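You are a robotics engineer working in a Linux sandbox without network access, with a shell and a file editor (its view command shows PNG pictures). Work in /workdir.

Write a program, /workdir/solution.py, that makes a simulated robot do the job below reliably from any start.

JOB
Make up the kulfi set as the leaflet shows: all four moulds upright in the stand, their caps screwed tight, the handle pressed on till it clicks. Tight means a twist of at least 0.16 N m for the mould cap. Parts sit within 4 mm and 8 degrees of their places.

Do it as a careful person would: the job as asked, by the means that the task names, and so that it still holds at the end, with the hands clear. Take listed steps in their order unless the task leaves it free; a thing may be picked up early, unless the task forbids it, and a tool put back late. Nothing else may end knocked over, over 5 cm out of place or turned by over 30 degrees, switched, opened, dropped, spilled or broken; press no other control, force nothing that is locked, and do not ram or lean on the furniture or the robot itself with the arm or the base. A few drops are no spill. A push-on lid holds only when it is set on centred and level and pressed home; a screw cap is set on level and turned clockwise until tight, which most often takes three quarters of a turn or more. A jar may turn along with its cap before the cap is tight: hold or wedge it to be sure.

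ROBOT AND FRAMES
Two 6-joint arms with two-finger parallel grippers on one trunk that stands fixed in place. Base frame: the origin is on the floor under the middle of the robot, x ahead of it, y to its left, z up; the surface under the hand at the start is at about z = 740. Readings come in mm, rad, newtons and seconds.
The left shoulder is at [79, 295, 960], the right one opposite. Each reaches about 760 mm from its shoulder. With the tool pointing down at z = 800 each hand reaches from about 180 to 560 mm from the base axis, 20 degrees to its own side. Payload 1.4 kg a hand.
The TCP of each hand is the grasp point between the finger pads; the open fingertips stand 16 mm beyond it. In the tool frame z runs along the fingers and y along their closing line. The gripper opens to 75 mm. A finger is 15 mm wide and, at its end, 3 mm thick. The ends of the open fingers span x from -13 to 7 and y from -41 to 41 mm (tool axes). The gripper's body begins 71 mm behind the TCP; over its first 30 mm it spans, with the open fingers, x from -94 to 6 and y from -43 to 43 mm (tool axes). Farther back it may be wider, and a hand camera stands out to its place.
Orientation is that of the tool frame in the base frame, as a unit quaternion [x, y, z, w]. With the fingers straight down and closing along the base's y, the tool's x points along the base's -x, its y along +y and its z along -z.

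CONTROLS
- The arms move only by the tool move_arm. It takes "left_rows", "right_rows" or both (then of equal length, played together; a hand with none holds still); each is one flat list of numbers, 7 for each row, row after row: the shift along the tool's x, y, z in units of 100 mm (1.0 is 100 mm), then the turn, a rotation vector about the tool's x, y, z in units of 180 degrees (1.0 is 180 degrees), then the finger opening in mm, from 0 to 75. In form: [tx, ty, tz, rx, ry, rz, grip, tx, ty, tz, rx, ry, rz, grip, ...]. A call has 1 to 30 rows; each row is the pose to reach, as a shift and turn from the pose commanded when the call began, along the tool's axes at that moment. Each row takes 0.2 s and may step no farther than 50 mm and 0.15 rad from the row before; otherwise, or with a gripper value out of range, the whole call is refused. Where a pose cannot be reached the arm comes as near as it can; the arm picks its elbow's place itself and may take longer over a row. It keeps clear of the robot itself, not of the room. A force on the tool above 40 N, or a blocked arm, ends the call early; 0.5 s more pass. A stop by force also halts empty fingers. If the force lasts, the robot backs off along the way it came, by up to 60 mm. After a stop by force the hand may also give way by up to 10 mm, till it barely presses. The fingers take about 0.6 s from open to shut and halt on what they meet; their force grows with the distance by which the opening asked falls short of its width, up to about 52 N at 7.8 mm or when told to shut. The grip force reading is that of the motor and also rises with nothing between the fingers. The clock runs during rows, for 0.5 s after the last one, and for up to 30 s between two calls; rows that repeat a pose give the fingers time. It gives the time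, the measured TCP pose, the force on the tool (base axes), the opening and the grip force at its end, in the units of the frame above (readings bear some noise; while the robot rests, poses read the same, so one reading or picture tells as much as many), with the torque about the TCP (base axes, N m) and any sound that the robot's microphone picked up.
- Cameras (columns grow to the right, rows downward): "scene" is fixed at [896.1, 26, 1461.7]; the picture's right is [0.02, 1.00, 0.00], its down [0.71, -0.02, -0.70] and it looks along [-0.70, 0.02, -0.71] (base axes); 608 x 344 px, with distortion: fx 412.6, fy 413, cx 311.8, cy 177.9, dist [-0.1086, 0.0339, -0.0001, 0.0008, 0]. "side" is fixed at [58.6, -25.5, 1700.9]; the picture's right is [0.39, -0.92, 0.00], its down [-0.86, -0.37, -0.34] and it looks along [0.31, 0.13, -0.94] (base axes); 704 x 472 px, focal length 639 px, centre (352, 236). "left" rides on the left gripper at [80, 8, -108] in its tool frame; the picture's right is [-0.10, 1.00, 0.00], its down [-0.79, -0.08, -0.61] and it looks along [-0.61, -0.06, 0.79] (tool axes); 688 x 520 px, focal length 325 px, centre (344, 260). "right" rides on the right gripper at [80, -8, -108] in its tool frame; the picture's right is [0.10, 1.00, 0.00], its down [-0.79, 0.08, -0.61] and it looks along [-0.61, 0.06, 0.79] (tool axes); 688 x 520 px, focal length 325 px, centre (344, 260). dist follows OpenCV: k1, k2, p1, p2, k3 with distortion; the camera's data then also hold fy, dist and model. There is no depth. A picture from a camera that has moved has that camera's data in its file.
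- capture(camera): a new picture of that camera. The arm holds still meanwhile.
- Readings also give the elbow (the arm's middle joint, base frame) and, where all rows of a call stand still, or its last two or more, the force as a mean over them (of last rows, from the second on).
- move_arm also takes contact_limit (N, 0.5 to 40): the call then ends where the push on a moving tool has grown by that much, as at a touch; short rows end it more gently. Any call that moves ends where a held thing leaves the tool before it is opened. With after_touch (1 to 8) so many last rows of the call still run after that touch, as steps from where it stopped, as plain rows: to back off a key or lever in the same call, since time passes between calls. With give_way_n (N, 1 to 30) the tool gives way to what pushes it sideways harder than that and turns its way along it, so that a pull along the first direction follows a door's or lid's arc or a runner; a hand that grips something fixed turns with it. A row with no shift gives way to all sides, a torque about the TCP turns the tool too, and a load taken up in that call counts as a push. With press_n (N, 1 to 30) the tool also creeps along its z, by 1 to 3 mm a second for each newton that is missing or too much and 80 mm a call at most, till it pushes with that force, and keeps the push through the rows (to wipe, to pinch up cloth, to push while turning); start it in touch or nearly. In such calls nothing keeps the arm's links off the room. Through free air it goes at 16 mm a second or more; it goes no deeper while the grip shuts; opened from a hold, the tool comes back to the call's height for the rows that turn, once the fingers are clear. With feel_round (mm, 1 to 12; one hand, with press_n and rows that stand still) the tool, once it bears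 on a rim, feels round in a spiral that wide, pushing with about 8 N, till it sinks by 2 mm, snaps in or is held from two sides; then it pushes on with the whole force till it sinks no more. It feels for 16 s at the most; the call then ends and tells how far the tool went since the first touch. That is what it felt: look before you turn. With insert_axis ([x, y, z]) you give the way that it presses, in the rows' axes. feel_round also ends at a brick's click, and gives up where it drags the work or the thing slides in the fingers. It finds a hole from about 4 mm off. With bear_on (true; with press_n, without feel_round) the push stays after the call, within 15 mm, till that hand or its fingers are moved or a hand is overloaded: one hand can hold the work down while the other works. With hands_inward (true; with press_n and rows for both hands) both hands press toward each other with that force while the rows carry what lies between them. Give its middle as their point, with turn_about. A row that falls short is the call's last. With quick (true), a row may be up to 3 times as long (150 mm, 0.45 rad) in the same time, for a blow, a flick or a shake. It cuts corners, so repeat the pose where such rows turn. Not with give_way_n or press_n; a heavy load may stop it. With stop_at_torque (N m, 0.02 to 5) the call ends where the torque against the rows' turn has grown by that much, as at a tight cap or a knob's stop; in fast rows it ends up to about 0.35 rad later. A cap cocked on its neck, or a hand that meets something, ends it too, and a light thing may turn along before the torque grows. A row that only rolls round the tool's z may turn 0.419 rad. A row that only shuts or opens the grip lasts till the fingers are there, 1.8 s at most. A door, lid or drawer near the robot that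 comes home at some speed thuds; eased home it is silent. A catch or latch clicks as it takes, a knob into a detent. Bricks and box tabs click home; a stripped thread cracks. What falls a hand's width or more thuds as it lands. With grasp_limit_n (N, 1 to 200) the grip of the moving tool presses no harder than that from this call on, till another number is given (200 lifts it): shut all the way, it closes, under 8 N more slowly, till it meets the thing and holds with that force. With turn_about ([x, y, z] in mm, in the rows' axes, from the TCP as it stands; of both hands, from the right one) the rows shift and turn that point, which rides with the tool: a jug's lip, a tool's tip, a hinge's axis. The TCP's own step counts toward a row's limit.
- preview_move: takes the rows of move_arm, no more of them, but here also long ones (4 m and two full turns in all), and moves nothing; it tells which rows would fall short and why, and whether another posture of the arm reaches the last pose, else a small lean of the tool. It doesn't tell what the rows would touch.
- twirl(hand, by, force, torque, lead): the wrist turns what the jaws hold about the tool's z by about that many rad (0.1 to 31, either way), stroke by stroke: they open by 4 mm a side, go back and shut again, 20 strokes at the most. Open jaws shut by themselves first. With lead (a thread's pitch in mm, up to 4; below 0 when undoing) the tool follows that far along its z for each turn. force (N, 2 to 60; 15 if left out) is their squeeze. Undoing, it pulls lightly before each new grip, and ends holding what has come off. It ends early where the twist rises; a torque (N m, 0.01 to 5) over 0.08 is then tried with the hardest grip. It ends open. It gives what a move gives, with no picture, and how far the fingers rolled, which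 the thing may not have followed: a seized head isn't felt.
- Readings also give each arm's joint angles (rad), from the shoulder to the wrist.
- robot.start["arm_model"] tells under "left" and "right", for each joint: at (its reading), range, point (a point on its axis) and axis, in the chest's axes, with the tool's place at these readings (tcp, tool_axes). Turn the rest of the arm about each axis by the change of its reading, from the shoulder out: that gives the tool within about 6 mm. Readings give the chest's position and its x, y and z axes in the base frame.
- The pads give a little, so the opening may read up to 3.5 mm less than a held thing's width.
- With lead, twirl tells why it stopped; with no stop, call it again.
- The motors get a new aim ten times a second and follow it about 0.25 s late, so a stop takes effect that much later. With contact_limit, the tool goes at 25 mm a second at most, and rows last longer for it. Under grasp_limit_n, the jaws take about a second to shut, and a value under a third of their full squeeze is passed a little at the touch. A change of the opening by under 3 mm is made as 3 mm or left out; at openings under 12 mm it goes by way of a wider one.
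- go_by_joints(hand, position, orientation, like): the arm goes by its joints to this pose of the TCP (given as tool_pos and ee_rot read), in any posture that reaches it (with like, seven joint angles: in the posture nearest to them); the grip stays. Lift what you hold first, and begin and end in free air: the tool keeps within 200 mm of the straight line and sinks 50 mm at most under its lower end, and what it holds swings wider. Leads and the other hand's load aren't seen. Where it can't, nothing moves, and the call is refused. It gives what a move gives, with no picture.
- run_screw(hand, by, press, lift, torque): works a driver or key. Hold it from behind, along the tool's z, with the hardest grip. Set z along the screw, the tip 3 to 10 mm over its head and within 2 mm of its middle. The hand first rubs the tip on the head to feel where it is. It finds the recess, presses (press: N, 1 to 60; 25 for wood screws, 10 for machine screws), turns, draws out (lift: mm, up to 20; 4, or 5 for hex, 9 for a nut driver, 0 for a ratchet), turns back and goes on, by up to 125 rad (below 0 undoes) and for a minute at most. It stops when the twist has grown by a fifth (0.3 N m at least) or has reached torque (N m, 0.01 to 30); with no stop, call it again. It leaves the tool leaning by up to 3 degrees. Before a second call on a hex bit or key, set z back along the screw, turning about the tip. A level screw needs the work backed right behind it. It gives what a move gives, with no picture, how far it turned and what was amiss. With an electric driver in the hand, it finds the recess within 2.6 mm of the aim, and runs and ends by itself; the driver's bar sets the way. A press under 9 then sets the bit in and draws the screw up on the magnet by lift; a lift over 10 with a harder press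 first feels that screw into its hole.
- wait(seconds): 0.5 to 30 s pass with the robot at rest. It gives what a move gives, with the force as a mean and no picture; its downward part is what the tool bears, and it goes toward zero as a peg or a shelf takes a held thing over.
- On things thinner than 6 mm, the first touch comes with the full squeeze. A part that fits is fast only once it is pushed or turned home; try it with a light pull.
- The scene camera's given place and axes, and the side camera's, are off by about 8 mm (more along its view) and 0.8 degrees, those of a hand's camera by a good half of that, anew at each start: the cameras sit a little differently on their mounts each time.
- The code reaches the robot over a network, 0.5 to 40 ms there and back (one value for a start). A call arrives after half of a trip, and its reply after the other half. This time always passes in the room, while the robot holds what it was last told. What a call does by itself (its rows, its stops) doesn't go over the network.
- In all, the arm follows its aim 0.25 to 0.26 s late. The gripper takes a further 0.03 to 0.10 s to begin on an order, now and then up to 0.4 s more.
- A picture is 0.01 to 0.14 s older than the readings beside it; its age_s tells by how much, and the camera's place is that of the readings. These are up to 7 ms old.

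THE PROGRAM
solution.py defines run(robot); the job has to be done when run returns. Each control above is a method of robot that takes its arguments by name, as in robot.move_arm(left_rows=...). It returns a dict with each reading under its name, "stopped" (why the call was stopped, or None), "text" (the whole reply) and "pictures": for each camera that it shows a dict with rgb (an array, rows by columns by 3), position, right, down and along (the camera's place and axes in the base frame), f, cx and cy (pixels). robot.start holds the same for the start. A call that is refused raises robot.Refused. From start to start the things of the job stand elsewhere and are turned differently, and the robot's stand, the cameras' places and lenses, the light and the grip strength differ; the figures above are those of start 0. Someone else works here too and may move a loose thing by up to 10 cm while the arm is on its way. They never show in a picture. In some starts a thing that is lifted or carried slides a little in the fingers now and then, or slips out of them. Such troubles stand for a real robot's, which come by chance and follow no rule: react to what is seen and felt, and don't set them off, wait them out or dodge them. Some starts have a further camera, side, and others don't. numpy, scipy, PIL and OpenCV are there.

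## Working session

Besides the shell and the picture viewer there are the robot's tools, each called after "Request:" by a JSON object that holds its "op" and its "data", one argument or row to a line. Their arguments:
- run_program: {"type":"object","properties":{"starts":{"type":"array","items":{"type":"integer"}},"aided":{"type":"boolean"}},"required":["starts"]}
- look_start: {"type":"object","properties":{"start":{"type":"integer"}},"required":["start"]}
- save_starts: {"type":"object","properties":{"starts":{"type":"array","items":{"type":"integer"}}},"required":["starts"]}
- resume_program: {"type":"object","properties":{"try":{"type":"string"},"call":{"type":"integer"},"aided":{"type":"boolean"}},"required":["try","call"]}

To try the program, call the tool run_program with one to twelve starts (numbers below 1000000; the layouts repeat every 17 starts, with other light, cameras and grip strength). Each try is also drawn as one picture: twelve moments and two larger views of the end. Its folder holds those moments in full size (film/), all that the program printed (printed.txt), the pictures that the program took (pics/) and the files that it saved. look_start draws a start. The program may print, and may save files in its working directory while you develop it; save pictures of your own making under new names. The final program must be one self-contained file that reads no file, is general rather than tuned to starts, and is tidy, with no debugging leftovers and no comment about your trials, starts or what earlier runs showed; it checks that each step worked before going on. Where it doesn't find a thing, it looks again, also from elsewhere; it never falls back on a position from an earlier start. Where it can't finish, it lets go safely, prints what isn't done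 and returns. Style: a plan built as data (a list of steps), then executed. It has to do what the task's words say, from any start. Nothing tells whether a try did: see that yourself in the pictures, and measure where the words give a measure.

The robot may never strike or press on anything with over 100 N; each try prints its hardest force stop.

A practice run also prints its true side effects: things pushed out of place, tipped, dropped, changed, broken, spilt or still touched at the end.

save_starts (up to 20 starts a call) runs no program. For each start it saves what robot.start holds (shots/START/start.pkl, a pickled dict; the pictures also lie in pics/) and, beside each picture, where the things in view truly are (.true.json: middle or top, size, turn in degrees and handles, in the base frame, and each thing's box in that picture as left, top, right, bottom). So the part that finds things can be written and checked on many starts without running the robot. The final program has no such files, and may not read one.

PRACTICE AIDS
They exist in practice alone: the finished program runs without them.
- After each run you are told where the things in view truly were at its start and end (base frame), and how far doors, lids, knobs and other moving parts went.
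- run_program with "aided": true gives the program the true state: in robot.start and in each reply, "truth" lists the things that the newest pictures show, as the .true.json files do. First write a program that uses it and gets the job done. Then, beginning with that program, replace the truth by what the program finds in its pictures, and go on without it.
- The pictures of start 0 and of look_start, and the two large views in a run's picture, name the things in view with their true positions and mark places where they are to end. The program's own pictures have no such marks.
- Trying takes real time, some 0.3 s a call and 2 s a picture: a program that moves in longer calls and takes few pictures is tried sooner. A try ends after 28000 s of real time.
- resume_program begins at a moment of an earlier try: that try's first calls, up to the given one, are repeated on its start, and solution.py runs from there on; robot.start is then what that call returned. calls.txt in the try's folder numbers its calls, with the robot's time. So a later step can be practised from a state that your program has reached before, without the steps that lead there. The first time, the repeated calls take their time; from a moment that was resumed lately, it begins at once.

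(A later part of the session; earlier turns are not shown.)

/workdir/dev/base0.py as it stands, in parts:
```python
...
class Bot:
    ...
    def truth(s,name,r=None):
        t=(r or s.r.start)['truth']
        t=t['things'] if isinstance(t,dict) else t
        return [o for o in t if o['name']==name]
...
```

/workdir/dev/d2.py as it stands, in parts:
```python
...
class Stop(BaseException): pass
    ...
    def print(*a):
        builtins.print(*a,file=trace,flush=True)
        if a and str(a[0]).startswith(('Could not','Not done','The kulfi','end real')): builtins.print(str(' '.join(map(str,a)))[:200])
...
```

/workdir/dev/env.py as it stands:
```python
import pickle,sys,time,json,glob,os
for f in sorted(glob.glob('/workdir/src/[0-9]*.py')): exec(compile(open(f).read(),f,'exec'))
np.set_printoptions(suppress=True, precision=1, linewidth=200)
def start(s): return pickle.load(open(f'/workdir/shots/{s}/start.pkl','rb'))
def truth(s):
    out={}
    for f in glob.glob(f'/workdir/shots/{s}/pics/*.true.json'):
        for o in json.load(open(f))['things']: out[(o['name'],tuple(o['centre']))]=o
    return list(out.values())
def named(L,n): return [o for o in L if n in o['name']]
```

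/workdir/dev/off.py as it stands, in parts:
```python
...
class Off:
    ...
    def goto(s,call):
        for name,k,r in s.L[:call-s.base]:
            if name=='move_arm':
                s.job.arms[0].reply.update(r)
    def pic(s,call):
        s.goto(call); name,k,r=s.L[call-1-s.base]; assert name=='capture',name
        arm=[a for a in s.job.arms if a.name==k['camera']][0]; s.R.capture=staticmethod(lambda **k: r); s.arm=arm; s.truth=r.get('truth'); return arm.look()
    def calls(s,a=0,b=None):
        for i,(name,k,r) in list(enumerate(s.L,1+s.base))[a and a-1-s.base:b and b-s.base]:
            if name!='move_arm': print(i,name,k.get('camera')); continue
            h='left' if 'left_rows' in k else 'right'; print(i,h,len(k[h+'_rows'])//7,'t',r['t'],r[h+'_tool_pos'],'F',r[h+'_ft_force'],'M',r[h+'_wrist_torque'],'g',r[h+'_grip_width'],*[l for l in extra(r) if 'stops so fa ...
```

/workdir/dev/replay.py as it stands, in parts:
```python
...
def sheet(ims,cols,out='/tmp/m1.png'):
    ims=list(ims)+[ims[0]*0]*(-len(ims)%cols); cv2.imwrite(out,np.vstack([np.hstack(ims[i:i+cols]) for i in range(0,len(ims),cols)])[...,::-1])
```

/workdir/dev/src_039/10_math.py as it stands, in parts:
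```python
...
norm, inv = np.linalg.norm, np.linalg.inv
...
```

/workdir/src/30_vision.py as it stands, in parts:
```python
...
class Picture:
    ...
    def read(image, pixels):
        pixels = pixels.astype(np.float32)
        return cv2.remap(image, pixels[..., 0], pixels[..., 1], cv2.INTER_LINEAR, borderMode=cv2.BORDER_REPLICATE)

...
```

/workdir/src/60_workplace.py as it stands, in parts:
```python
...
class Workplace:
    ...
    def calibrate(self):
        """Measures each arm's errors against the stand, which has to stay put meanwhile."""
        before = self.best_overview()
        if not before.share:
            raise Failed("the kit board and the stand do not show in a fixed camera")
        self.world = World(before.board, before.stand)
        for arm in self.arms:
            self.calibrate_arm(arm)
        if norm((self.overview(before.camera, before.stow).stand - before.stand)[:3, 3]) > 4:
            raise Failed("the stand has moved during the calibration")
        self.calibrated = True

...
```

```bash
cd /workdir && cat dev/replay.py | head -60; cat > /tmp/a.py <<'E'
exec(open('/workdir/dev/off.py').read())
o=Off('040_start84',241)
o.calls(265,293)
ims=[]
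for c in (268,274,276,283,285,292):
    p=o.pic(c); print(c,[(t['name'][-6:],t['centre'],t.get('tilt')) for t in o.truth if abs(t['centre'][0]-345)<30 and abs(t['centre'][1]+37)<30])
    ims.append(p.rgb)
print(o.truth[0])
cv2.imwrite('/tmp/m1.png',np.vstack([np.hstack(ims[:3]),np.hstack(ims[3:])])[...,::-1])
E
python3 /tmp/a.py; sed -n '/^#241/,/^#293/p' runs/040_start84/trace.txt | grep settle
```

```text
# offline replay of a logged run: Replay(run,start) acts as the robot, returning the logged replies in order
exec(open('/workdir/dev/env.py').read()); exec(open('/workdir/dev/d_common.py').read())
class Replay:
    class Refused(Exception): pass
    def __init__(s,run,start_): s.L=pickle.load(open(f'/workdir/runs/{run}/log.pkl','rb')); s.i=0; s.start=start_
    def __getattr__(s,name):
        def f(**k):
            n,kk,r=s.L[s.i]; assert n==name,(s.i,n,name); s.i+=1; return r
        return f
def overlay(p,bodies,out=None,zoom=1):
    im=cv2.resize(p.rgb,None,fx=zoom,fy=zoom,interpolation=cv2.INTER_CUBIC); scene=in_view(p,bodies)
    for i,(sh,T,wt) in enumerate(scene):
        if wt:
            for u in p.edges(scene,i)['pixels']: cv2.circle(im,tuple(int(round(v)) for v in (u+.5)*zoom-.5),0 if zoom<2 else 1,(255,255,0),-1)
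    if out: cv2.imwrite(out,im[...,::-1])
    return im
def crop(p,bodies,point,half=70,zoom=3):
    u=p.project(apply(inv(p.camera),point)); im=np.pad(overlay(p,bodies,zoom=zoom),((400*zoom,)*2,(400*zoom,)*2,(0,0))); x,y=((np.clip(u,-300,p.size+300)+400)*zoom).astype(int)
    return im[y-half*zoom:y+half*zoom,x-half*zoom:x+half*zoom]
def sheet(ims,cols,out='/tmp/m1.png'):
    ims=list(ims)+[ims[0]*0]*(-len(ims)%cols); cv2.imwrite(out,np.vstack([np.hstack(ims[i:i+cols]) for i in range(0,len(ims),cols)])[...,::-1])
265 capture right
266 right 28 t 638.8 [373.1, -133.3, 890.6] F [-2.4, -0.8, 0.4] M [-0.01, -0.1, -0.07] g 47.6
267 right 11 t 641.5 [345.3, -55.8, 913.7] F [-0.6, -0.8, -1.8] M [0.01, -0.01, -0.05] g 47.6
268 capture right
269 right 16 t 645.4 [339.2, -49.5, 875.9] F [-1.1, -1.4, -0.1] M [-0.03, -0.01, -0.03] g 47.2
270 right 13 t 648.5 [339.7, -47.8, 876.1] F [-0.7, -0.2, -0.7] M [-0.01, 0.01, -0.01] g 47.2
271 right 5 t 650.0 [341.5, -49.6, 875.3] F [-0.1, 3.4, 2.1] M [0.02, 0.01, -0.05] g 47.2
272 right 12 t 653.0 [351.2, -67.2, 871.3] F [2.1, 2.3, 3.5] M [-0.01, -0.12, 0.0] g 47.2
273 right 8 t 655.1 [348.6, -65.7, 871.1] F [2.0, -1.5, 7.0] M [-0.19, -0.04, 0.09] g 47.2
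274 capture right
275 right 8 t 657.3 [345.4, -57.0, 913.4] F [-3.6, -4.9, -2.7] M [0.03, -0.09, -0.03] g 47.2
276 capture right
277 right 16 t 661.2 [349.7, -57.7, 877.9] F [-0.1, 0.5, 0.4] M [0.04, -0.03, 0.0] g 47.2
278 right 13 t 664.3 [350.1, -57.3, 877.6] F [1.9, 1.0, 1.0] M [0.03, 0.0, -0.02] g 47.2
279 right 13 t 667.4 [350.0, -57.9, 877.5] F [-0.2, 0.2, 1.3] M [0.02, -0.04, 0.01] g 47.2
280 right 6 t 669.1 [349.4, -56.2, 876.4] F [-1.0, -2.9, 3.5] M [0.07, -0.06, 0.06] g 47.2
281 right 14 t 672.5 [341.6, -52.7, 874.8] F [1.2, -1.5, 3.8] M [-0.08, 0.07, 0.04] g 47.2
282 right 7 t 674.4 [344.4, -55.8, 874.2] F [-1.5, -0.5, 10.5] M [0.02, -0.08, 0.02] g 47.2
283 capture right
284 right 8 t 676.6 [339.6, -58.5, 907.8] F [-0.2, -0.2, -1.4] M [-0.03, -0.06, 0.03] g 47.2
285 capture right
286 right 16 t 680.5 [339.0, -52.3, 874.7] F [-1.1, -2.0, -0.1] M [-0.02, -0.01, 0.01] g 47.2
287 right 13 t 683.6 [339.8, -50.3, 874.1] F [0.9, -0.1, -0.1] M [-0.06, -0.01, 0.01] g 47.2
288 right 13 t 686.7 [339.8, -48.5, 874.7] F [-0.5, -0.5, -0.7] M [-0.01, -0.04, -0.01] g 47.2
289 right 5 t 688.2 [342.9, -50.6, 873.9] F [2.4, 8.0, 1.3] M [-0.03, 0.04, -0.05] g 47.2
290 right 12 t 691.2 [348.2, -58.7, 874.5] F [0.2, 2.8, 4.6] M [0.01, -0.09, -0.05] g 47.2
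291 right 8 t 693.3 [345.4, -57.5, 873.6] F [0.3, -1.2, 8.9] M [-0.08, 0.01, 0.04] g 47.2
292 capture right
293 right 8 t 695.5 [345.3, -56.1, 913.5] F [-0.3, -0.6, -0.6] M [0.01, -0.04, 0.01] g 47.2
268 [(' mould', [343.0, -37.0, 808.0], 7), ('ld cap', [344.0, -35.0, 903.0], 0)]
274 [(' mould', [344.0, -38.0, 808.0], 20), ('ld cap', [348.0, -47.0, 861.0], 3)]
276 [(' mould', [344.0, -38.0, 808.0], 20), ('ld cap', [344.0, -36.0, 902.0], 1)]
283 [(' mould', [344.0, -38.0, 808.0], 18), ('ld cap', [342.0, -35.0, 864.0], 2)]
285 [(' mould', [344.0, -38.0, 808.0], 20), ('ld cap', [337.0, -37.0, 896.0], 2)]
292 [(' mould', [345.0, -38.0, 808.0], 21), ('ld cap', [344.0, -38.0, 864.0], 2)]
{'name': 'kulfi mould', 'centre': [420.0, 40.0, 804.0], 'size': [42.0, 41.0, 97.0], 'yaw': -125.0, 'tilt': 0, 'foot_top_z': [756.0, 853.0]}
     #245 settle 1.7 [ 465.2 -355.5  782.1] trim [0. 0. 0. 0. 0. 0.]
     #246 settle 0.6 [ 477.8 -355.   764.1] trim [0. 0. 0. 0. 0. 0.]
     #253 settle 0.7 [ 382.6 -319.1  778.1] trim [-1.1 -2.7 -1.1  1.2 -0.6  1.1]
     #261 settle 0.6 [ 385.2 -323.7  793.3] trim [0. 0. 0. 0. 0. 0.]
     #262 settle 1.2 [ 385.2 -323.7  771.3] trim [0. 0. 0. 0. 0. 0.]
     #270 settle 1.0 [332.5 -28.3 874.2] trim [ 0.8  0.3 -2.9  0.4  1.4  0.9]
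     #279 settle 3.6 [345.7 -41.1 874. ] trim [-0.1  7.2  7.   9.6 -3.3  3.7]
     #288 settle 2.4 [333.9 -28.3 874.1] trim [ 0.7  0.4 -3.4  3.8  0.3  1.8]
```

View /tmp/m1.png

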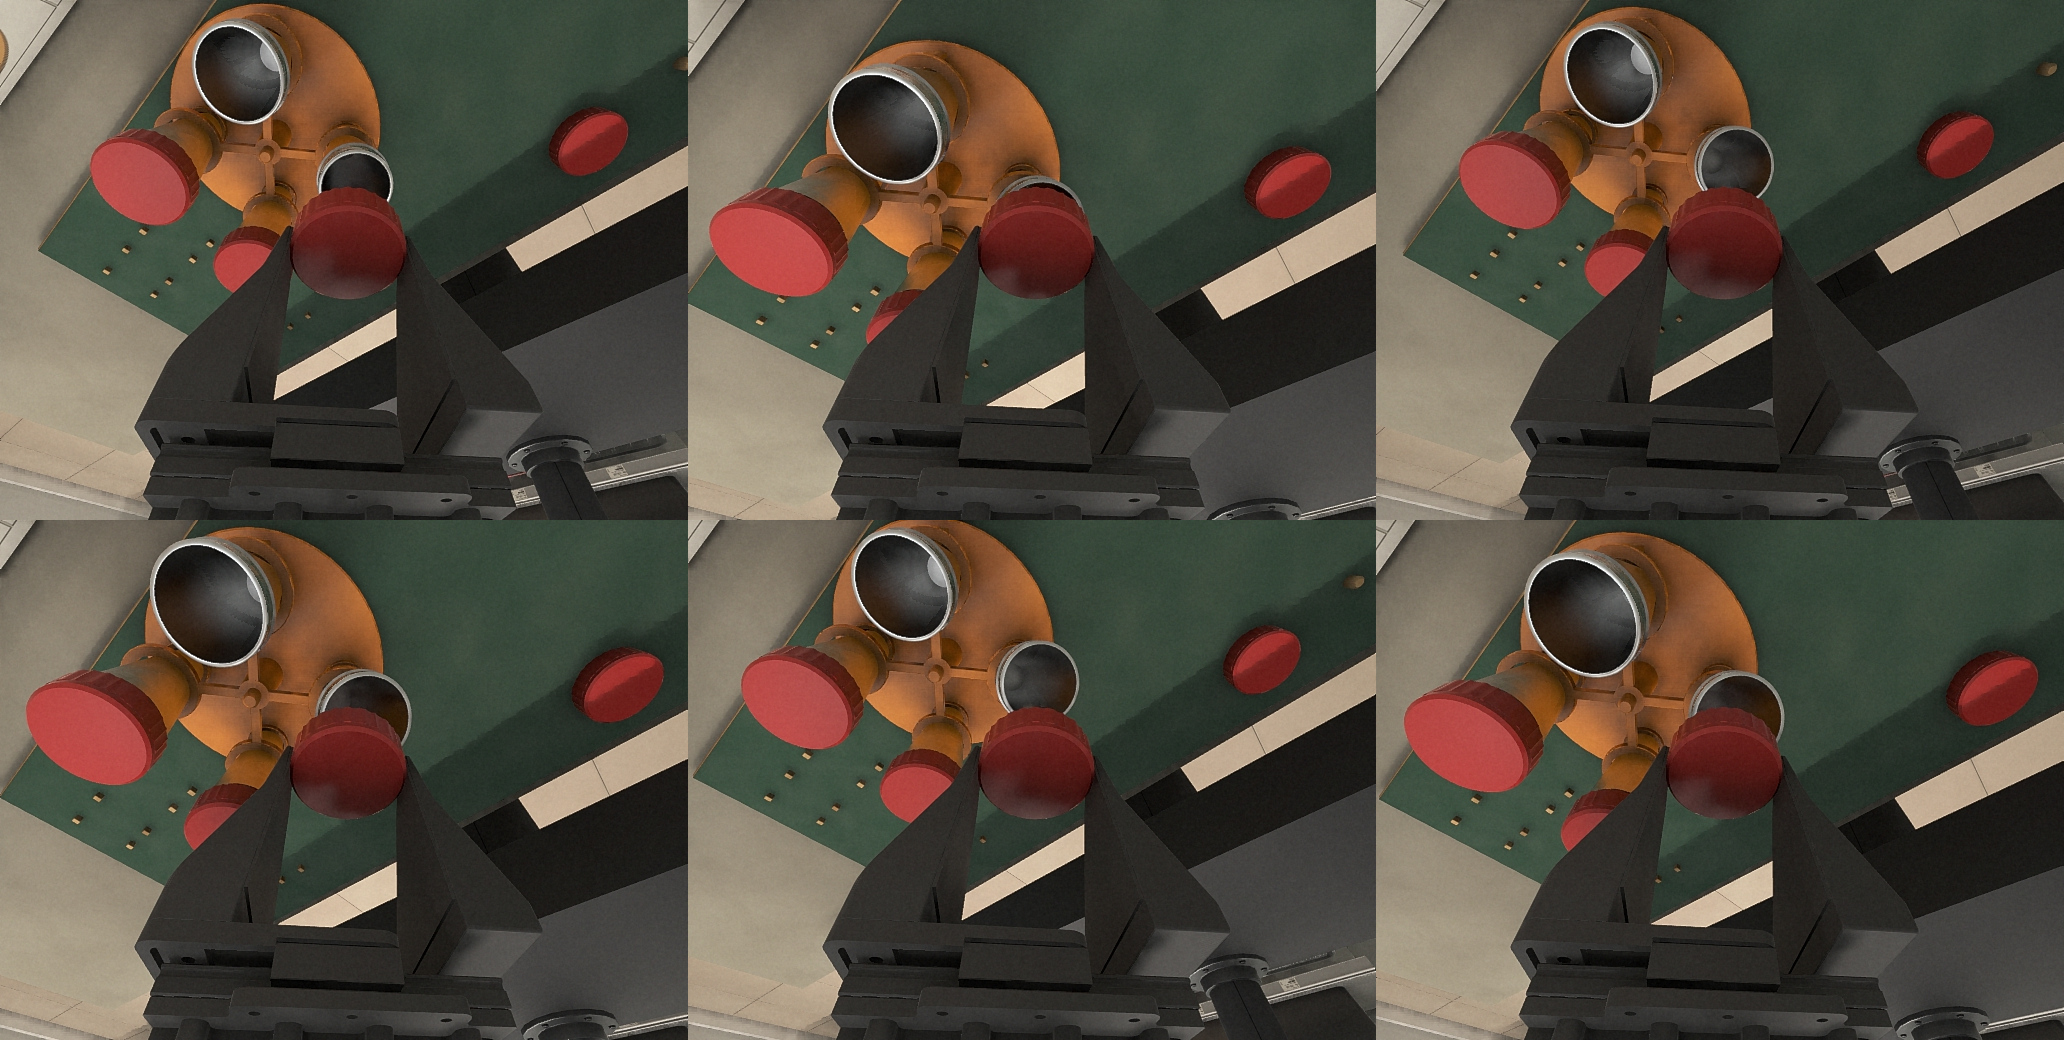

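```bash
cd /workdir && sed -n '/== stand mould 1/,/== set cap 1/p' runs/040_start84/trace.txt | cut -c1-200 | grep -E "==|sunk|presence|settle|seen stand|held" | tail -60; grep -h "sunk" runs/03[6-8]*/trace.txt runs/040*/trace.txt | awk '$2=="sunk" && $3>20 {print $3, $4}' | sort -n | tr '\n' ';'
```

```text
#68 == stand mould 1 upright  (real 268, busy 140, t None)
     #72 settle 0.7 [283.1 219.7 799.3] trim [0. 0. 0. 0. 0. 0.]
     #73 settle 0.8 [275.5 219.6 778.6] trim [0. 0. 0. 0. 0. 0.]
     #76 held mould [255.8 218.5 812.9] tilt 84.7 dir 0 | true [264.0, 218.0, 811.0] tilt 84 off [-8.2  0.5  1.9] in tool [31.4  0.5 20.1] [-51.8  -0.7 -24.5]
     #78 held mould [418.  -38.  860.2] tilt 0.2 dir 86 | true [421.0, -38.0, 861.0] tilt 1 off [-3.  -0.  -0.8] in tool [31.3  0.5 20.6] [-51.6  -0.8 -25. ]
     #80 seen stand [381.6  -0.8 779.1] tilt 0.2 dir 69 | true [385.0, -2.0, 779.0] tilt 0 off [-3.4  1.2  0.1]
     #82 settle 0.9 [417.7 -34.2 888.3] trim [-0.7 -1.7 -2.1 -2.5 -1.9  0.9]
     #83 settle 0.3 [417.7 -34.2 856.3] trim [-0.7 -1.7 -2.1 -2.5 -1.9  0.9]
     #84 sunk 39.2 2 F [ 1.1 -0.6  2.9] tilt 0.4
       presence mould 1.0
#89 == stand mould 2 upright  (real 322, busy 189, t None)
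     #93 settle 0.7 [284.9 145.6 799.2] trim [0. 0. 0. 0. 0. 0.]
     #94 settle 0.7 [277.3 145.5 778.5] trim [0. 0. 0. 0. 0. 0.]
     #97 held mould [255.9 145.  813. ] tilt 85.1 dir 1 | true [262.0, 145.0, 812.0] tilt 84 off [-6.1  0.   1. ] in tool [31.5 -0.1 21.3] [-51.8   0.2 -24.4]
     #99 held mould [419.2  38.8 856.5] tilt 0.8 dir 138 | true [423.0, 38.0, 857.0] tilt 1 off [-3.8  0.8 -0.5] in tool [31.7 -0.1 21.5] [-51.4   0.2 -25.3]
     #101 seen stand [381.1   0.4 779.3] tilt 0.1 dir 102 | true [384.0, 0.0, 779.0] tilt 0 off [-2.9  0.4  0.3]
     #104 settle 1.1 [414.6  41.3 889.1] trim [-1.1 -3.7 -3.3  1.2 -2.7  0.1]
     #105 settle 0.6 [414.6  41.3 857.1] trim [-1.1 -3.7 -3.3  1.2 -2.7  0.1]
     #106 sunk 39.6 2 F [-0.9  0.6  4.9] tilt 0.2
       presence mould 1.0
#110 == stand mould 3 upright  (real 381, busy 242, t None)
     #114 settle 0.8 [411.7 146.9 800.8] trim [0. 0. 0. 0. 0. 0.]
     #115 settle 0.8 [411.7 146.9 778.8] trim [0. 0. 0. 0. 0. 0.]
     #118 held mould [375.  146.7 813.9] tilt 84.1 dir 1 | true [381.0, 146.0, 813.0] tilt 84 off [-6.   0.7  0.9] in tool [34.5 -0.1 10.9] [-57.    0.3  -6.3]
     #120 held mould [244.1 145.  801.2] tilt 83.7 dir 1 | true [250.0, 146.0, 801.0] tilt 83 off [-5.9 -1.   0.2] in tool [34.4 -0.1 10.9] [-57.    0.2  -6. ]
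     #122 settle 0.6 [277.3 144.6 791.8] trim [ 0.5 -1.6 -1.6  5.2  0.3 -0.5]
     #130 settle 1.2 [285.1 144.9 799.1] trim [0. 0. 0. 0. 0. 0.]
     #131 settle 1.1 [277.6 144.7 778.4] trim [0. 0. 0. 0. 0. 0.]
     #134 held mould [259.5 143.5 812.9] tilt 85.0 dir 1 | true [266.0, 144.0, 811.0] tilt 84 off [-6.5 -0.5  1.9] in tool [31.2  0.2 20.8] [-51.8  -0.3 -24.4]
     #136 held mould [342.1 -36.  860.6] tilt 1.3 dir 124 | true [343.0, -36.0, 861.0] tilt 1 off [-0.9 -0.  -0.4] in tool [31.1  0.2 21.2] [-51.3  -0.3 -25.4]
     #138 seen stand [378.6   0.5 779.4] tilt 0.1 dir 114 | true [383.0, 0.0, 779.0] tilt 0 off [-4.4  0.5  0.4]
     #140 settle 0.9 [337.4 -34.5 888.7] trim [ 0.9 -3.1 -1.9  0.3 -0.2 -0.4]
     #141 settle 0.7 [337.4 -34.5 856.7] trim [ 0.9 -3.1 -1.9  0.3 -0.2 -0.4]
     #142 sunk 39.1 2 F [-0.8 -0.5  3.4] tilt 0.4
       presence mould 1.0
#147 == stand mould 4 upright  (real 468, busy 321, t None)
     #151 settle 0.9 [410.5 221.8 800.9] trim [0. 0. 0. 0. 0. 0.]
     #152 settle 1.1 [410.5 221.8 778.9] trim [0. 0. 0. 0. 0. 0.]
     #155 held mould [375.4 221.3 814.5] tilt 84.4 dir 0 | true [382.0, 220.0, 814.0] tilt 84 off [-6.6  1.3  0.5] in tool [33.8  0.3 10.3] [-57.   -0.4  -6. ]
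     #157 held mould [244.6 144.4 802.8] tilt 83.2 dir 1 | true [250.0, 146.0, 802.0] tilt 83 off [-5.4 -1.6  0.8] in tool [33.8  0.2 10.2] [-57.   -0.4  -6. ]
     #158 settle 0.3 [276.7 144.7 791.1] trim [0. 0. 0. 0. 0. 0.]
     #166 settle 0.6 [286.1 145.7 799.2] trim [0. 0. 0. 0. 0. 0.]
     #167 settle 0.8 [278.6 145.6 778.5] trim [0. 0. 0. 0. 0. 0.]
     #170 held mould [258.  144.8 813.5] tilt 85.2 dir 1 | true [264.0, 145.0, 812.0] tilt 84 off [-6.  -0.2  1.5] in tool [31.7  0.2 20.6] [-51.9  -0.2 -24.2]
     #173 held mould [340.2  38.4 855.6] tilt 0.9 dir 98 | true [344.0, 38.0, 856.0] tilt 2 off [-3.8  0.4 -0.4] in tool [32.   0.2 20.6] [-51.6  -0.2 -24.8]
     #175 seen stand [378.6   1.2 779.3] tilt 0.1 dir 117 | true [382.0, 1.0, 779.0] tilt 0 off [-3.4  0.2  0.3]
     #178 settle 1.5 [339.1  44.2 888.9] trim [-0.9 -2.  -2.5  4.6 -4.1 -1.7]
     #180 settle 0.9 [339.1  44.2 856.9] trim [-0.8 -4.  -1.7  0.2 -4.  -1.6]
     #181 sunk 39.5 2 F [-0.7 -0.7  3.4] tilt 0.1
       presence mould 0.9277914
#185 == set cap 1 on  (real 558, busy 400, t None)
33.4 2;33.6 3;33.8 4;33.9 2;34.2 3;34.2 4;37.8 2;37.9 2;38.0 2;38.0 2;38.1 2;38.1 2;38.2 2;38.2 2;38.2 2;38.2 2;38.2 2;38.2 2;38.3 2;38.3 2;38.3 2;38.3 2;38.4 2;38.4 2;38.4 2;38.5 2;38.5 2;38.5 2;38.5 2;38.5 2;38.6 2;38.6 2;38.6 2;38.7 2;38.7 2;38.7 2;38.7 2;38.7 2;38.7 2;38.8 2;38.8 2;38.8 2;38.8 2;38.8 2;38.8 2;38.8 2;38.8 2;38.9 2;38.9 2;38.9 2;38.9 2;38.9 2;38.9 2;38.9 2;38.9 2;39.0 2;39.0 2;39.0 2;39.0 2;39.1 2;39.1 2;39.1 2;39.1 2;39.1 2;39.2 2;39.2 2;39.2 2;39.2 2;39.2 2;39.2 2;39.3 2;39.3 2;39.3 2;39.3 2;39.3 2;39.3 2;39.4 2;39.4 2;39.4 2;39.4 2;39.4 2;39.5 2;39.5 2;39.5 2;39.5 2;39.5 2;39.6 2;39.6 2;39.6 2;39.6 2;39.6 2;39.6 2;39.6 2;39.6 2;39.6 2;39.6 2;39.7 2;39.7 2;39.8 2;39.8 2;39.8 2;39.9 2;39.9 2;39.9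 2;39.9 2;39.9 2;40.0 2;40.1 2;40.2 2;40.2 2;40.3 2;40.3 2;40.3 2;40.4 2;40.5 2;40.6 2;40.6 2;40.7 2;41.8 2;42.2 2;
```

```bash
cd /workdir && cat > /tmp/a.py <<'E'
exec(open('/workdir/dev/off.py').read())
L=pickle.load(open('runs/040_start84/log.pkl','rb'))
for i,(n,k,r) in enumerate(L,1):
    if 136<=i<=270 and n=='capture':
        print(i,k['camera'],[(t['name'][-6:],t['centre'],t.get('tilt')) for t in r.get('truth',[]) if abs(t['centre'][0]-345)<30 and abs(t['centre'][1]+37)<30 and t['name']=='kulfi mould'])
o=Off('040_start84',110); o.calls(140,148)
# any other run with a seated mould high?
for d in sorted(glob.glob('runs/03[6-8]*')+glob.glob('runs/040*')):
    if not os.path.exists(d+'/log.pkl'): continue
    L=pickle.load(open(d+'/log.pkl','rb')); out=[]
    for i,(n,k,r) in enumerate(L,1):
        if n=='capture':
            for t in r.get('truth',[]):
                if t['name']=='kulfi mould' and 805.5<t['centre'][2]<815 and t['tilt']<30: out.append((i,t['centre'][2],t['tilt']))
    if out: print(d,out[:6])
E
python3 /tmp/a.py; grep -l "sunk 33" runs/0[34]*/trace.txt
```

```text
136 left [(' mould', [343.0, -36.0, 861.0], 1)]
138 right [(' mould', [343.0, -36.0, 861.0], 1)]
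147 right [(' mould', [343.0, -37.0, 804.0], 0)]
150 left [(' mould', [343.0, -37.0, 804.0], 0)]
155 left [(' mould', [343.0, -37.0, 804.0], 0)]
157 left [(' mould', [343.0, -37.0, 804.0], 0)]
163 left [(' mould', [343.0, -37.0, 804.0], 0)]
165 left [(' mould', [343.0, -37.0, 804.0], 0)]
170 left [(' mould', [343.0, -37.0, 804.0], 0)]
173 left [(' mould', [343.0, -37.0, 804.0], 0)]
175 right [(' mould', [343.0, -37.0, 804.0], 0)]
185 right [(' mould', [343.0, -37.0, 804.0], 0)]
188 right [(' mould', [343.0, -37.0, 804.0], 0)]
193 right [(' mould', [343.0, -37.0, 804.0], 0)]
195 right [(' mould', [343.0, -37.0, 804.0], 0)]
201 right [(' mould', [343.0, -37.0, 804.0], 0)]
204 left [(' mould', [343.0, -37.0, 804.0], 0)]
209 left [(' mould', [343.0, -37.0, 804.0], 0)]
212 left [(' mould', [343.0, -37.0, 804.0], 0)]
217 left [(' mould', [345.0, -36.0, 808.0], 7)]
221 left [(' mould', [345.0, -36.0, 808.0], 7)]
224 right [(' mould', [345.0, -36.0, 808.0], 7)]
229 right [(' mould', [345.0, -36.0, 808.0], 7)]
232 right [(' mould', [345.0, -36.0, 808.0], 7)]
237 right [(' mould', [343.0, -37.0, 808.0], 7)]
241 right [(' mould', [343.0, -37.0, 808.0], 7)]
244 right [(' mould', [343.0, -37.0, 808.0], 7)]
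249 right [(' mould', [343.0, -37.0, 808.0], 7)]
251 right [(' mould', [343.0, -37.0, 808.0], 7)]
258 right [(' mould', [343.0, -37.0, 808.0], 7)]
260 right [(' mould', [343.0, -37.0, 808.0], 7)]
265 right [(' mould', [343.0, -37.0, 808.0], 7)]
268 right [(' mould', [343.0, -37.0, 808.0], 7)]
140 left 13 t 340.5 [333.7, -42.9, 904.7] F [-0.2, 1.0, -0.7] M [-0.04, -0.01, -0.02] g 40.8
141 left 15 t 344.0 [333.8, -43.7, 872.4] F [-0.6, -1.3, -0.4] M [0.03, -0.01, -0.02] g 40.8
142 left 7 t 345.9 [334.0, -42.9, 857.3] F [-0.8, -0.5, 3.4] M [0.02, -0.02, 0.02] g 40.8
143 left 2 t 346.8 [334.7, -42.7, 858.3] F [0.2, -2.3, -2.9] M [0.01, 0.01, 0.04] g 40.8
144 left 3 t 348.1 [334.4, -42.8, 858.1] F [-0.1, -0.6, 0.2] M [0.0, 0.0, 0.01] g 55.6
145 left 3 t 349.2 [307.7, -15.1, 877.1] F [2.0, -3.0, -2.4] M [-0.01, 0.0, -0.01] g 55.6
146 right 3 t 350.3 [270.6, -120.3, 997.6] F [1.3, -0.4, 2.2] M [-0.01, 0.04, 0.03] g 30.0
147 capture right
148 right 16 t 355.7 [247.6, -468.6, 1000.4] F [-1.2, 2.5, -0.9] M [-0.02, -0.03, -0.05] g 30.0
runs/040_start84 [(217, 808.0, 7), (221, 808.0, 7), (224, 808.0, 7), (229, 808.0, 7), (232, 808.0, 7), (237, 808.0, 7)]
runs/037_start43/trace.txt
```

```bash
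cd /workdir && cat > /tmp/a.py <<'E'
exec(open('/workdir/dev/off.py').read())
o=Off('040_start84',185); o.calls(210,222); ims=[]
for c in (212,217,221):
    p=o.pic(c); print(c,[(t['name'][-6:],t['centre'],t.get('tilt'),t.get('yaw')) for t in o.truth if abs(t['centre'][0]-382)<70 and abs(t['centre'][1])<70]); ims.append(p.rgb)
sheet(ims,3)
E
python3 /tmp/a.py; grep -B12 -A12 "sunk 33.[49]" runs/037_start43/trace.txt | cut -c1-180 | head -70
```

```text
210 left 28 t 500.2 [416.0, 33.2, 920.8] F [3.1, -1.6, 1.0] M [0.04, 0.02, -0.02] g 46.4
211 left 1 t 500.9 [416.3, 33.7, 920.6] F [-1.2, 0.9, 0.2] M [-0.01, -0.01, -0.03] g 46.4
212 capture left
213 left 16 t 504.8 [415.6, 23.5, 878.9] F [0.3, -1.8, 0.4] M [0.04, 0.0, -0.01] g 46.4
214 left 5 t 506.3 [420.2, 28.8, 875.5] F [1.7, -3.3, 0.0] M [0.06, 0.01, 0.05] g 46.4
215 left 11 t 509.2 [425.2, 38.2, 867.7] F [-11.8, 3.9, -1.8] M [0.0, -0.06, 0.04] g 46.4
216 left 8 t 511.3 [421.3, 33.5, 864.6] F [-1.0, 1.3, 4.7] M [-0.04, 0.04, -0.03] g 46.4
217 capture left
218 left 2 t 512.3 [422.0, 33.9, 865.9] F [2.7, -0.7, 1.3] M [0.05, 0.0, -0.03] g 46.4
219 left 3 t 513.6 [422.1, 34.1, 865.9] F [-1.0, 0.0, 0.4] M [0.01, -0.02, 0.03] g 59.6
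220 left 3 t 514.7 [420.1, 35.7, 906.9] F [-4.6, 2.9, -2.9] M [-0.05, -0.06, -0.03] g 59.6
221 capture left
222 left 17 t 519.7 [244.3, 471.4, 1000.2] F [2.8, 0.6, 1.0] M [0.04, 0.01, 0.0] g 59.6
212 [(' mould', [421.0, 38.0, 804.0], 0, -122.0), (' mould', [419.0, -38.0, 804.0], 0, -150.0), (' mould', [343.0, -37.0, 804.0], 0, -136.0), (' mould', [344.0, 39.0, 804.0], 0, -166.0), ('ld cap', [415.0, 39.0, 908.0], 2, 59.0), (' stand', [381.0, 1.0, 779.0], 0, -91.0), (' board', [315.0, -45.0, 750.0], 0, -90.0)]
217 [(' mould', [421.0, 40.0, 804.0], 1, -124.0), (' mould', [420.0, -35.0, 804.0], 0, -150.0), (' mould', [345.0, -36.0, 808.0], 7, -137.0), (' mould', [346.0, 42.0, 804.0], 0, -161.0), ('ld cap', [422.0, 41.0, 853.0], 1, 60.0), (' stand', [383.0, 3.0, 779.0], 0, -91.0), (' board', [315.0, -45.0, 750.0], 0, -90.0)]
221 [(' mould', [421.0, 40.0, 804.0], 0, -124.0), (' mould', [420.0, -35.0, 804.0], 0, -150.0), (' mould', [345.0, -36.0, 808.0], 7, -137.0), (' mould', [346.0, 42.0, 804.0], 0, -161.0), ('ld cap', [421.0, 40.0, 853.0], 0, 60.0), (' stand', [383.0, 3.0, 779.0], 0, -91.0), (' board', [315.0, -45.0, 750.0], 0, -90.0)]
     #81 shut stand left 8.1 57.8 [463.7 105.2 813.5] z [ 15.5  -0.6 -88.7]
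     #89 seen stand [391.9   2.1 780.5] tilt 0.3 dir 108 | true [392.0, 4.0, 779.0] tilt 0 off [-0.1 -1.9  1.5]
#89 == stand mould 1 upright  (real 204, busy 168, t None)
     #91 seen mould [344.3 295.4 768.4] tilt 83.0 dir -0 | true [348.0, 295.0, 769.0] tilt 83 off [-3.7  0.4 -0.6]
     #92 settle 0.5 [384.1 295.2 799.8] trim [0. 0. 0. 0. 0. 0.]
     #93 settle 0.5 [379.1 295.2 778.3] trim [0. 0. 0. 0. 0. 0.]
     #94 shut mould left 40.8 32.7 [379.5 294.9 778.6] z [-20.4  -0.1 -87.7]
     #96 held mould [354.6 295.7 812.2] tilt 84.0 dir -1 | true [358.0, 295.0, 812.0] tilt 84 off [-3.4  0.7  0.2] in tool [31.6  0.3 18.2] [-54.1  -0.3 -19. ]
     #98 held mould [430.  -34.3 860.6] tilt 0.9 dir 115 | true [427.0, -27.0, 856.0] tilt 1 off [ 3.  -7.3  4.6] in tool [31.9  0.2 18.5] [-53.8  -0.3 -19.6]
     #100 seen stand [390.6   4.2 778.4] tilt 0.2 dir 50 | true [392.0, 4.0, 779.0] tilt 0 off [-1.4  0.2 -0.6]
     #101 settle 1.2 [425.8 -28.  886.7] trim [0. 0. 0. 0. 0. 0.]
     #103 settle 0.6 [425.8 -28.  854.7] trim [ 0.6  0.4 -0.1  5.2  3.4  0.9]
     #104 sunk 33.4 2 F [-1.5  2.3  6.1] tilt 0.7
     #105 sunk 33.6 3 F [0.7 0.1 3.7] tilt 1.2
     #106 sunk 33.8 4 F [ 0.5 -0.6  5.4] tilt 1.0
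#106 FAILED at ['seat_mould']
Could not stand mould 1 upright: the mould does not go down into its cup.
     #110 held mould [350.7 294.9 804.5] tilt 82.9 dir -0 | true [355.0, 293.0, 805.0] tilt 82 off [-4.3  1.9 -0.5] in tool [31.5  0.2 18.3] [-54.   -0.1 -19.1]
     #112 settle 0.7 [383.5 294.8 791.3] trim [-0.5 -1.7 -1.2  4.2  0.4 -0.7]
     #117 seen mould [352.6 295.3 768.3] tilt 83.0 dir -0 | true [356.0, 294.0, 768.0] tilt 83 off [-3.4  1.3  0.3]
#117 == find the parts  (real 311, busy 271, t None)
       presence handle 0.0029628966
       presence cap 0.0
       presence cap 0.030470181
       presence cap 0.0038072006
--
        mould [484.3 369.8 768.2] tilt 83.0 dir -1 | true [483.0, 370.0, 769.0] tilt 83 off [ 1.3 -0.2 -0.8]
        mould [484.7 294.5 767.9] tilt 83.0 dir -0 | true [483.0, 295.0, 769.0] tilt 83 off [ 1.7 -0.5 -1.1]
#170 == stand mould 1 upright  (real 442, busy 391, t None)
     #173 seen mould [350.8 293.5 768.3] tilt 83.0 dir -0 | true [355.0, 294.0, 768.0] tilt 83 off [-4.2 -0.5  0.3]
     #174 settle 0.9 [390.6 293.4 799.7] trim [0. 0. 0. 0. 0. 0.]
     #175 settle 0.8 [385.6 293.4 778.3] trim [0. 0. 0. 0. 0. 0.]
     #176 shut mould left 40.5 33.6 [385.8 293.4 777.7] z [-20.4  -0.2 -87.7]
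     #178 held mould [362.  294.4 812.5] tilt 83.9 dir -1 | true [366.0, 293.0, 812.0] tilt 84 off [-4.   1.4  0.5] in tool [31.5  0.7 17.4] [-54.   -0.9 -19.2]
     #180 held mould [417.4 -20.7 858.5] tilt 0.3 dir 166 | true [410.0, -18.0, 853.0] tilt 0 off [ 7.4 -2.7  5.5] in tool [31.6  0.6 17.8] [-53.8  -0.9 -19.7]
     #182 seen stand [377.9  16.1 779. ] tilt 0.1 dir 73 | true [380.0, 17.0, 779.0] tilt 0 off [-2.1 -0.9  0. ]
     #183 settle 1.2 [410.2 -20.7 886.8] trim [0. 0. 0. 0. 0. 0.]
     #185 settle 1.1 [410.2 -20.7 854.8] trim [ 0.7 -0.8  0.9  5.8 -2.  -0.7]
     #186 sunk 33.9 2 F [-1.7  1.9  6. ] tilt 0.3
     #187 sunk 34.2 3 F [-0.5  0.6  4.3] tilt 0.8
     #188 sunk 34.2 4 F [-0.5 -0.6  5.5] tilt 0.7
#188 FAILED at ['seat_mould']
Could not stand mould 1 upright: the mould does not go down into its cup.
     #192 held mould [349.5 294.7 802.4] tilt 81.2 dir -1 | true [353.0, 294.0, 803.0] tilt 80 off [-3.5  0.7 -0.6] in tool [30.7  0.9 19.2] [-53.2  -1.1 -21.1]
     #194 settle 1.0 [383.1 294.8 791.1] trim [-1.  -0.4 -0.6  3.9 -0.3  0.7]
     #199 seen mould [351.8 295.5 768.3] tilt 83.0 dir -0 | true [356.0, 295.0, 768.0] tilt 83 off [-4.2  0.5  0.3]
#199 == find the parts  (real 553, busy 498, t None)
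       presence handle 0.010937329
       presence cap 0.0
       presence cap 0.049083203
       presence cap 0.00013794389
```

View /tmp/m1.png

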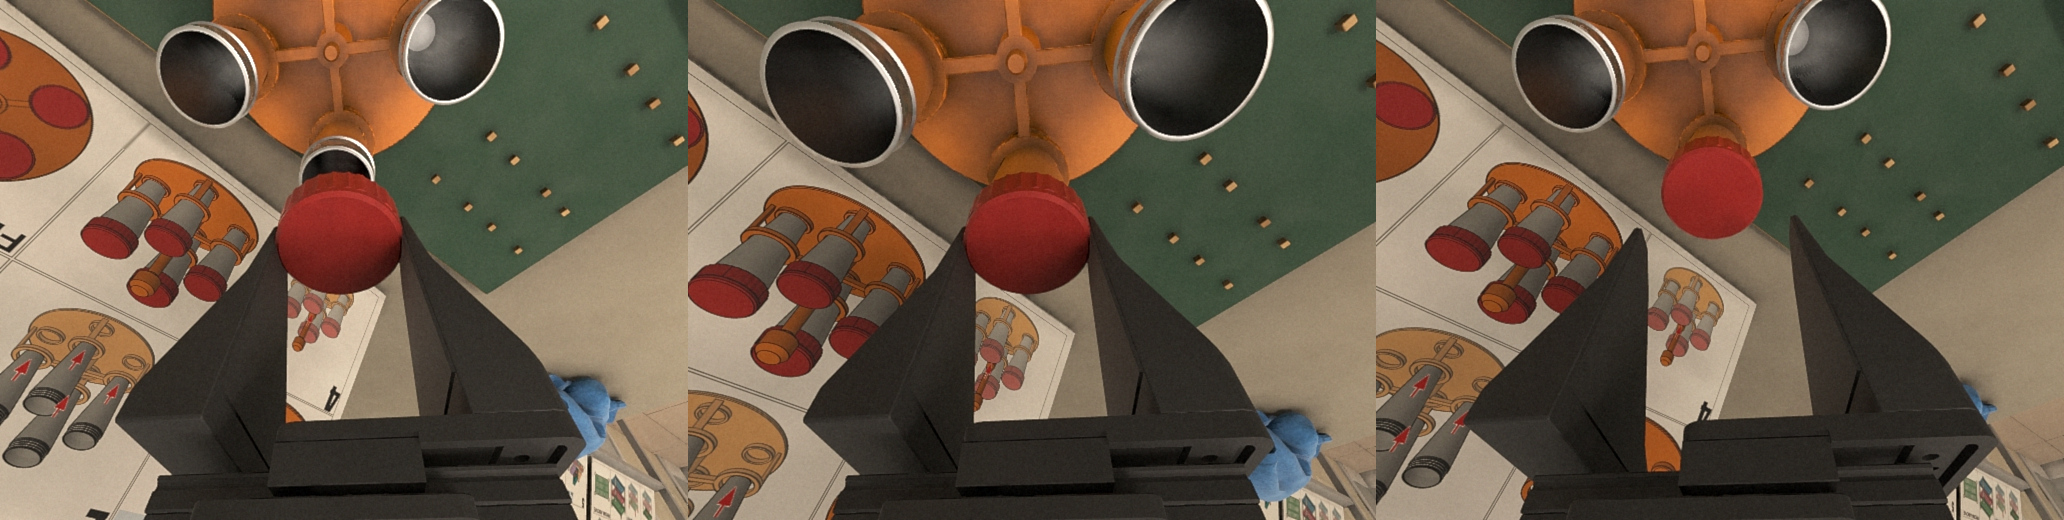

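```bash
cd /workdir; cat > /tmp/a.py <<'E'
exec(open('/workdir/dev/off.py').read())
import re
for d in sorted(glob.glob('runs/03[6-8]*')+glob.glob('runs/040*')):
    if not os.path.exists(d+'/log.pkl'): continue
    L=pickle.load(open(d+'/log.pkl','rb'))
    for i,(n,k,r) in enumerate(L,1):
        if n=='move_arm' and r['stopped']:
            h='left' if 'left_rows' in k else 'right'
            before=[t for x in L[max(0,i-25):i] if x[0]=='capture' for t in x[2].get('truth',[])]
            after=[t for x in L[i:i+22] if x[0]=='capture' for t in x[2].get('truth',[])]
            new={(t['name'][-6:],tuple(t['centre']),t['tilt'],t['yaw']) for t in after if not any(t['name']==b['name'] and norm(np.subtract(t['centre'],b['centre']))<2 for b in before)}
            b=named(truth(int(d.split('start')[1])%17),'kit board')[0]['centre']
            print(d[5:],i,r['stopped'][:30],h,len(k[h+'_rows'])//7,r[h+'_tool_pos'],'board',b[:2],sorted(new)[:3])
E
python3 /tmp/a.py; ls runs/040_start78/pics | tail -20 | head -8
```

```text
036_start37 176 stopped in row 4 (left hand):  left 4 [467.1, 294.5, 827.2] board [365.0, 105.0] [(' mould', (439.0, 295.0, 769.0), 83, -90.0)]
036_start38 155 stopped in row 4 (left hand):  left 4 [435.2, 294.7, 822.9] board [465.0, 105.0] [(' mould', (410.0, 294.0, 769.0), 83, -90.0)]
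037_start41 86 stopped in row 6 (left hand):  left 8 [397.1, 0.6, 865.9] board [415.0, 5.0] [(' stand', (417.0, 6.0, 779.0), 0, -90.0)]
038_start56 164 stopped in row 4 (left hand):  left 4 [554.7, 245.5, 825.0] board [465.0, 55.0] []
038_start57 117 stopped in row 4 (left hand):  left 9 [422.9, 32.1, 869.4] board [415.0, 55.0] [(' stand', (447.0, 41.0, 788.0), 7, -90.0), ('handle', (428.0, 163.0, 763.0), 87, -155.0)]
038_start61 150 stopped in row 4 (left hand):  left 4 [303.4, 241.4, 824.8] board [315.0, 55.0] [(' mould', (284.0, 241.0, 769.0), 83, -91.0)]
038_start62 163 stopped in row 6 (left hand):  left 9 [422.2, 135.6, 818.4] board [415.0, -45.0] [(' mould', (456.0, 145.0, 769.0), 84, -95.0)]
038_start62 203 stopped in row 4 (left hand):  left 4 [395.3, 140.0, 825.1] board [415.0, -45.0] [(' mould', (364.0, 147.0, 768.0), 83, -93.0)]
038_start62 230 stopped in row 9 (left hand):  left 26 [444.1, 85.5, 919.0] board [415.0, -45.0] [(' mould', (431.0, 98.0, 800.0), 0, -125.0)]
040_start75 197 stopped in row 8 (left hand):  left 25 [435.0, 132.1, 898.6] board [415.0, 5.0] [(' mould', (458.0, 145.0, 769.0), 83, -99.0)]
327_left.json
327_left.png
330_right.json
330_right.png
332_right.json
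332_right.png
334_right.json
334_right.pngTraceback (most recent call last):
  File "/tmp/a.py", line 11, in <module>
    new={(t['name'][-6:],tuple(t['centre']),t['tilt'],t['yaw']) for t in after if not any(t['name']==b['name'] and norm(np.subtract(t['centre'],b['centre']))<2 for b in before)}
                                            ~^^^^^^^^
KeyError: 'tilt'
```

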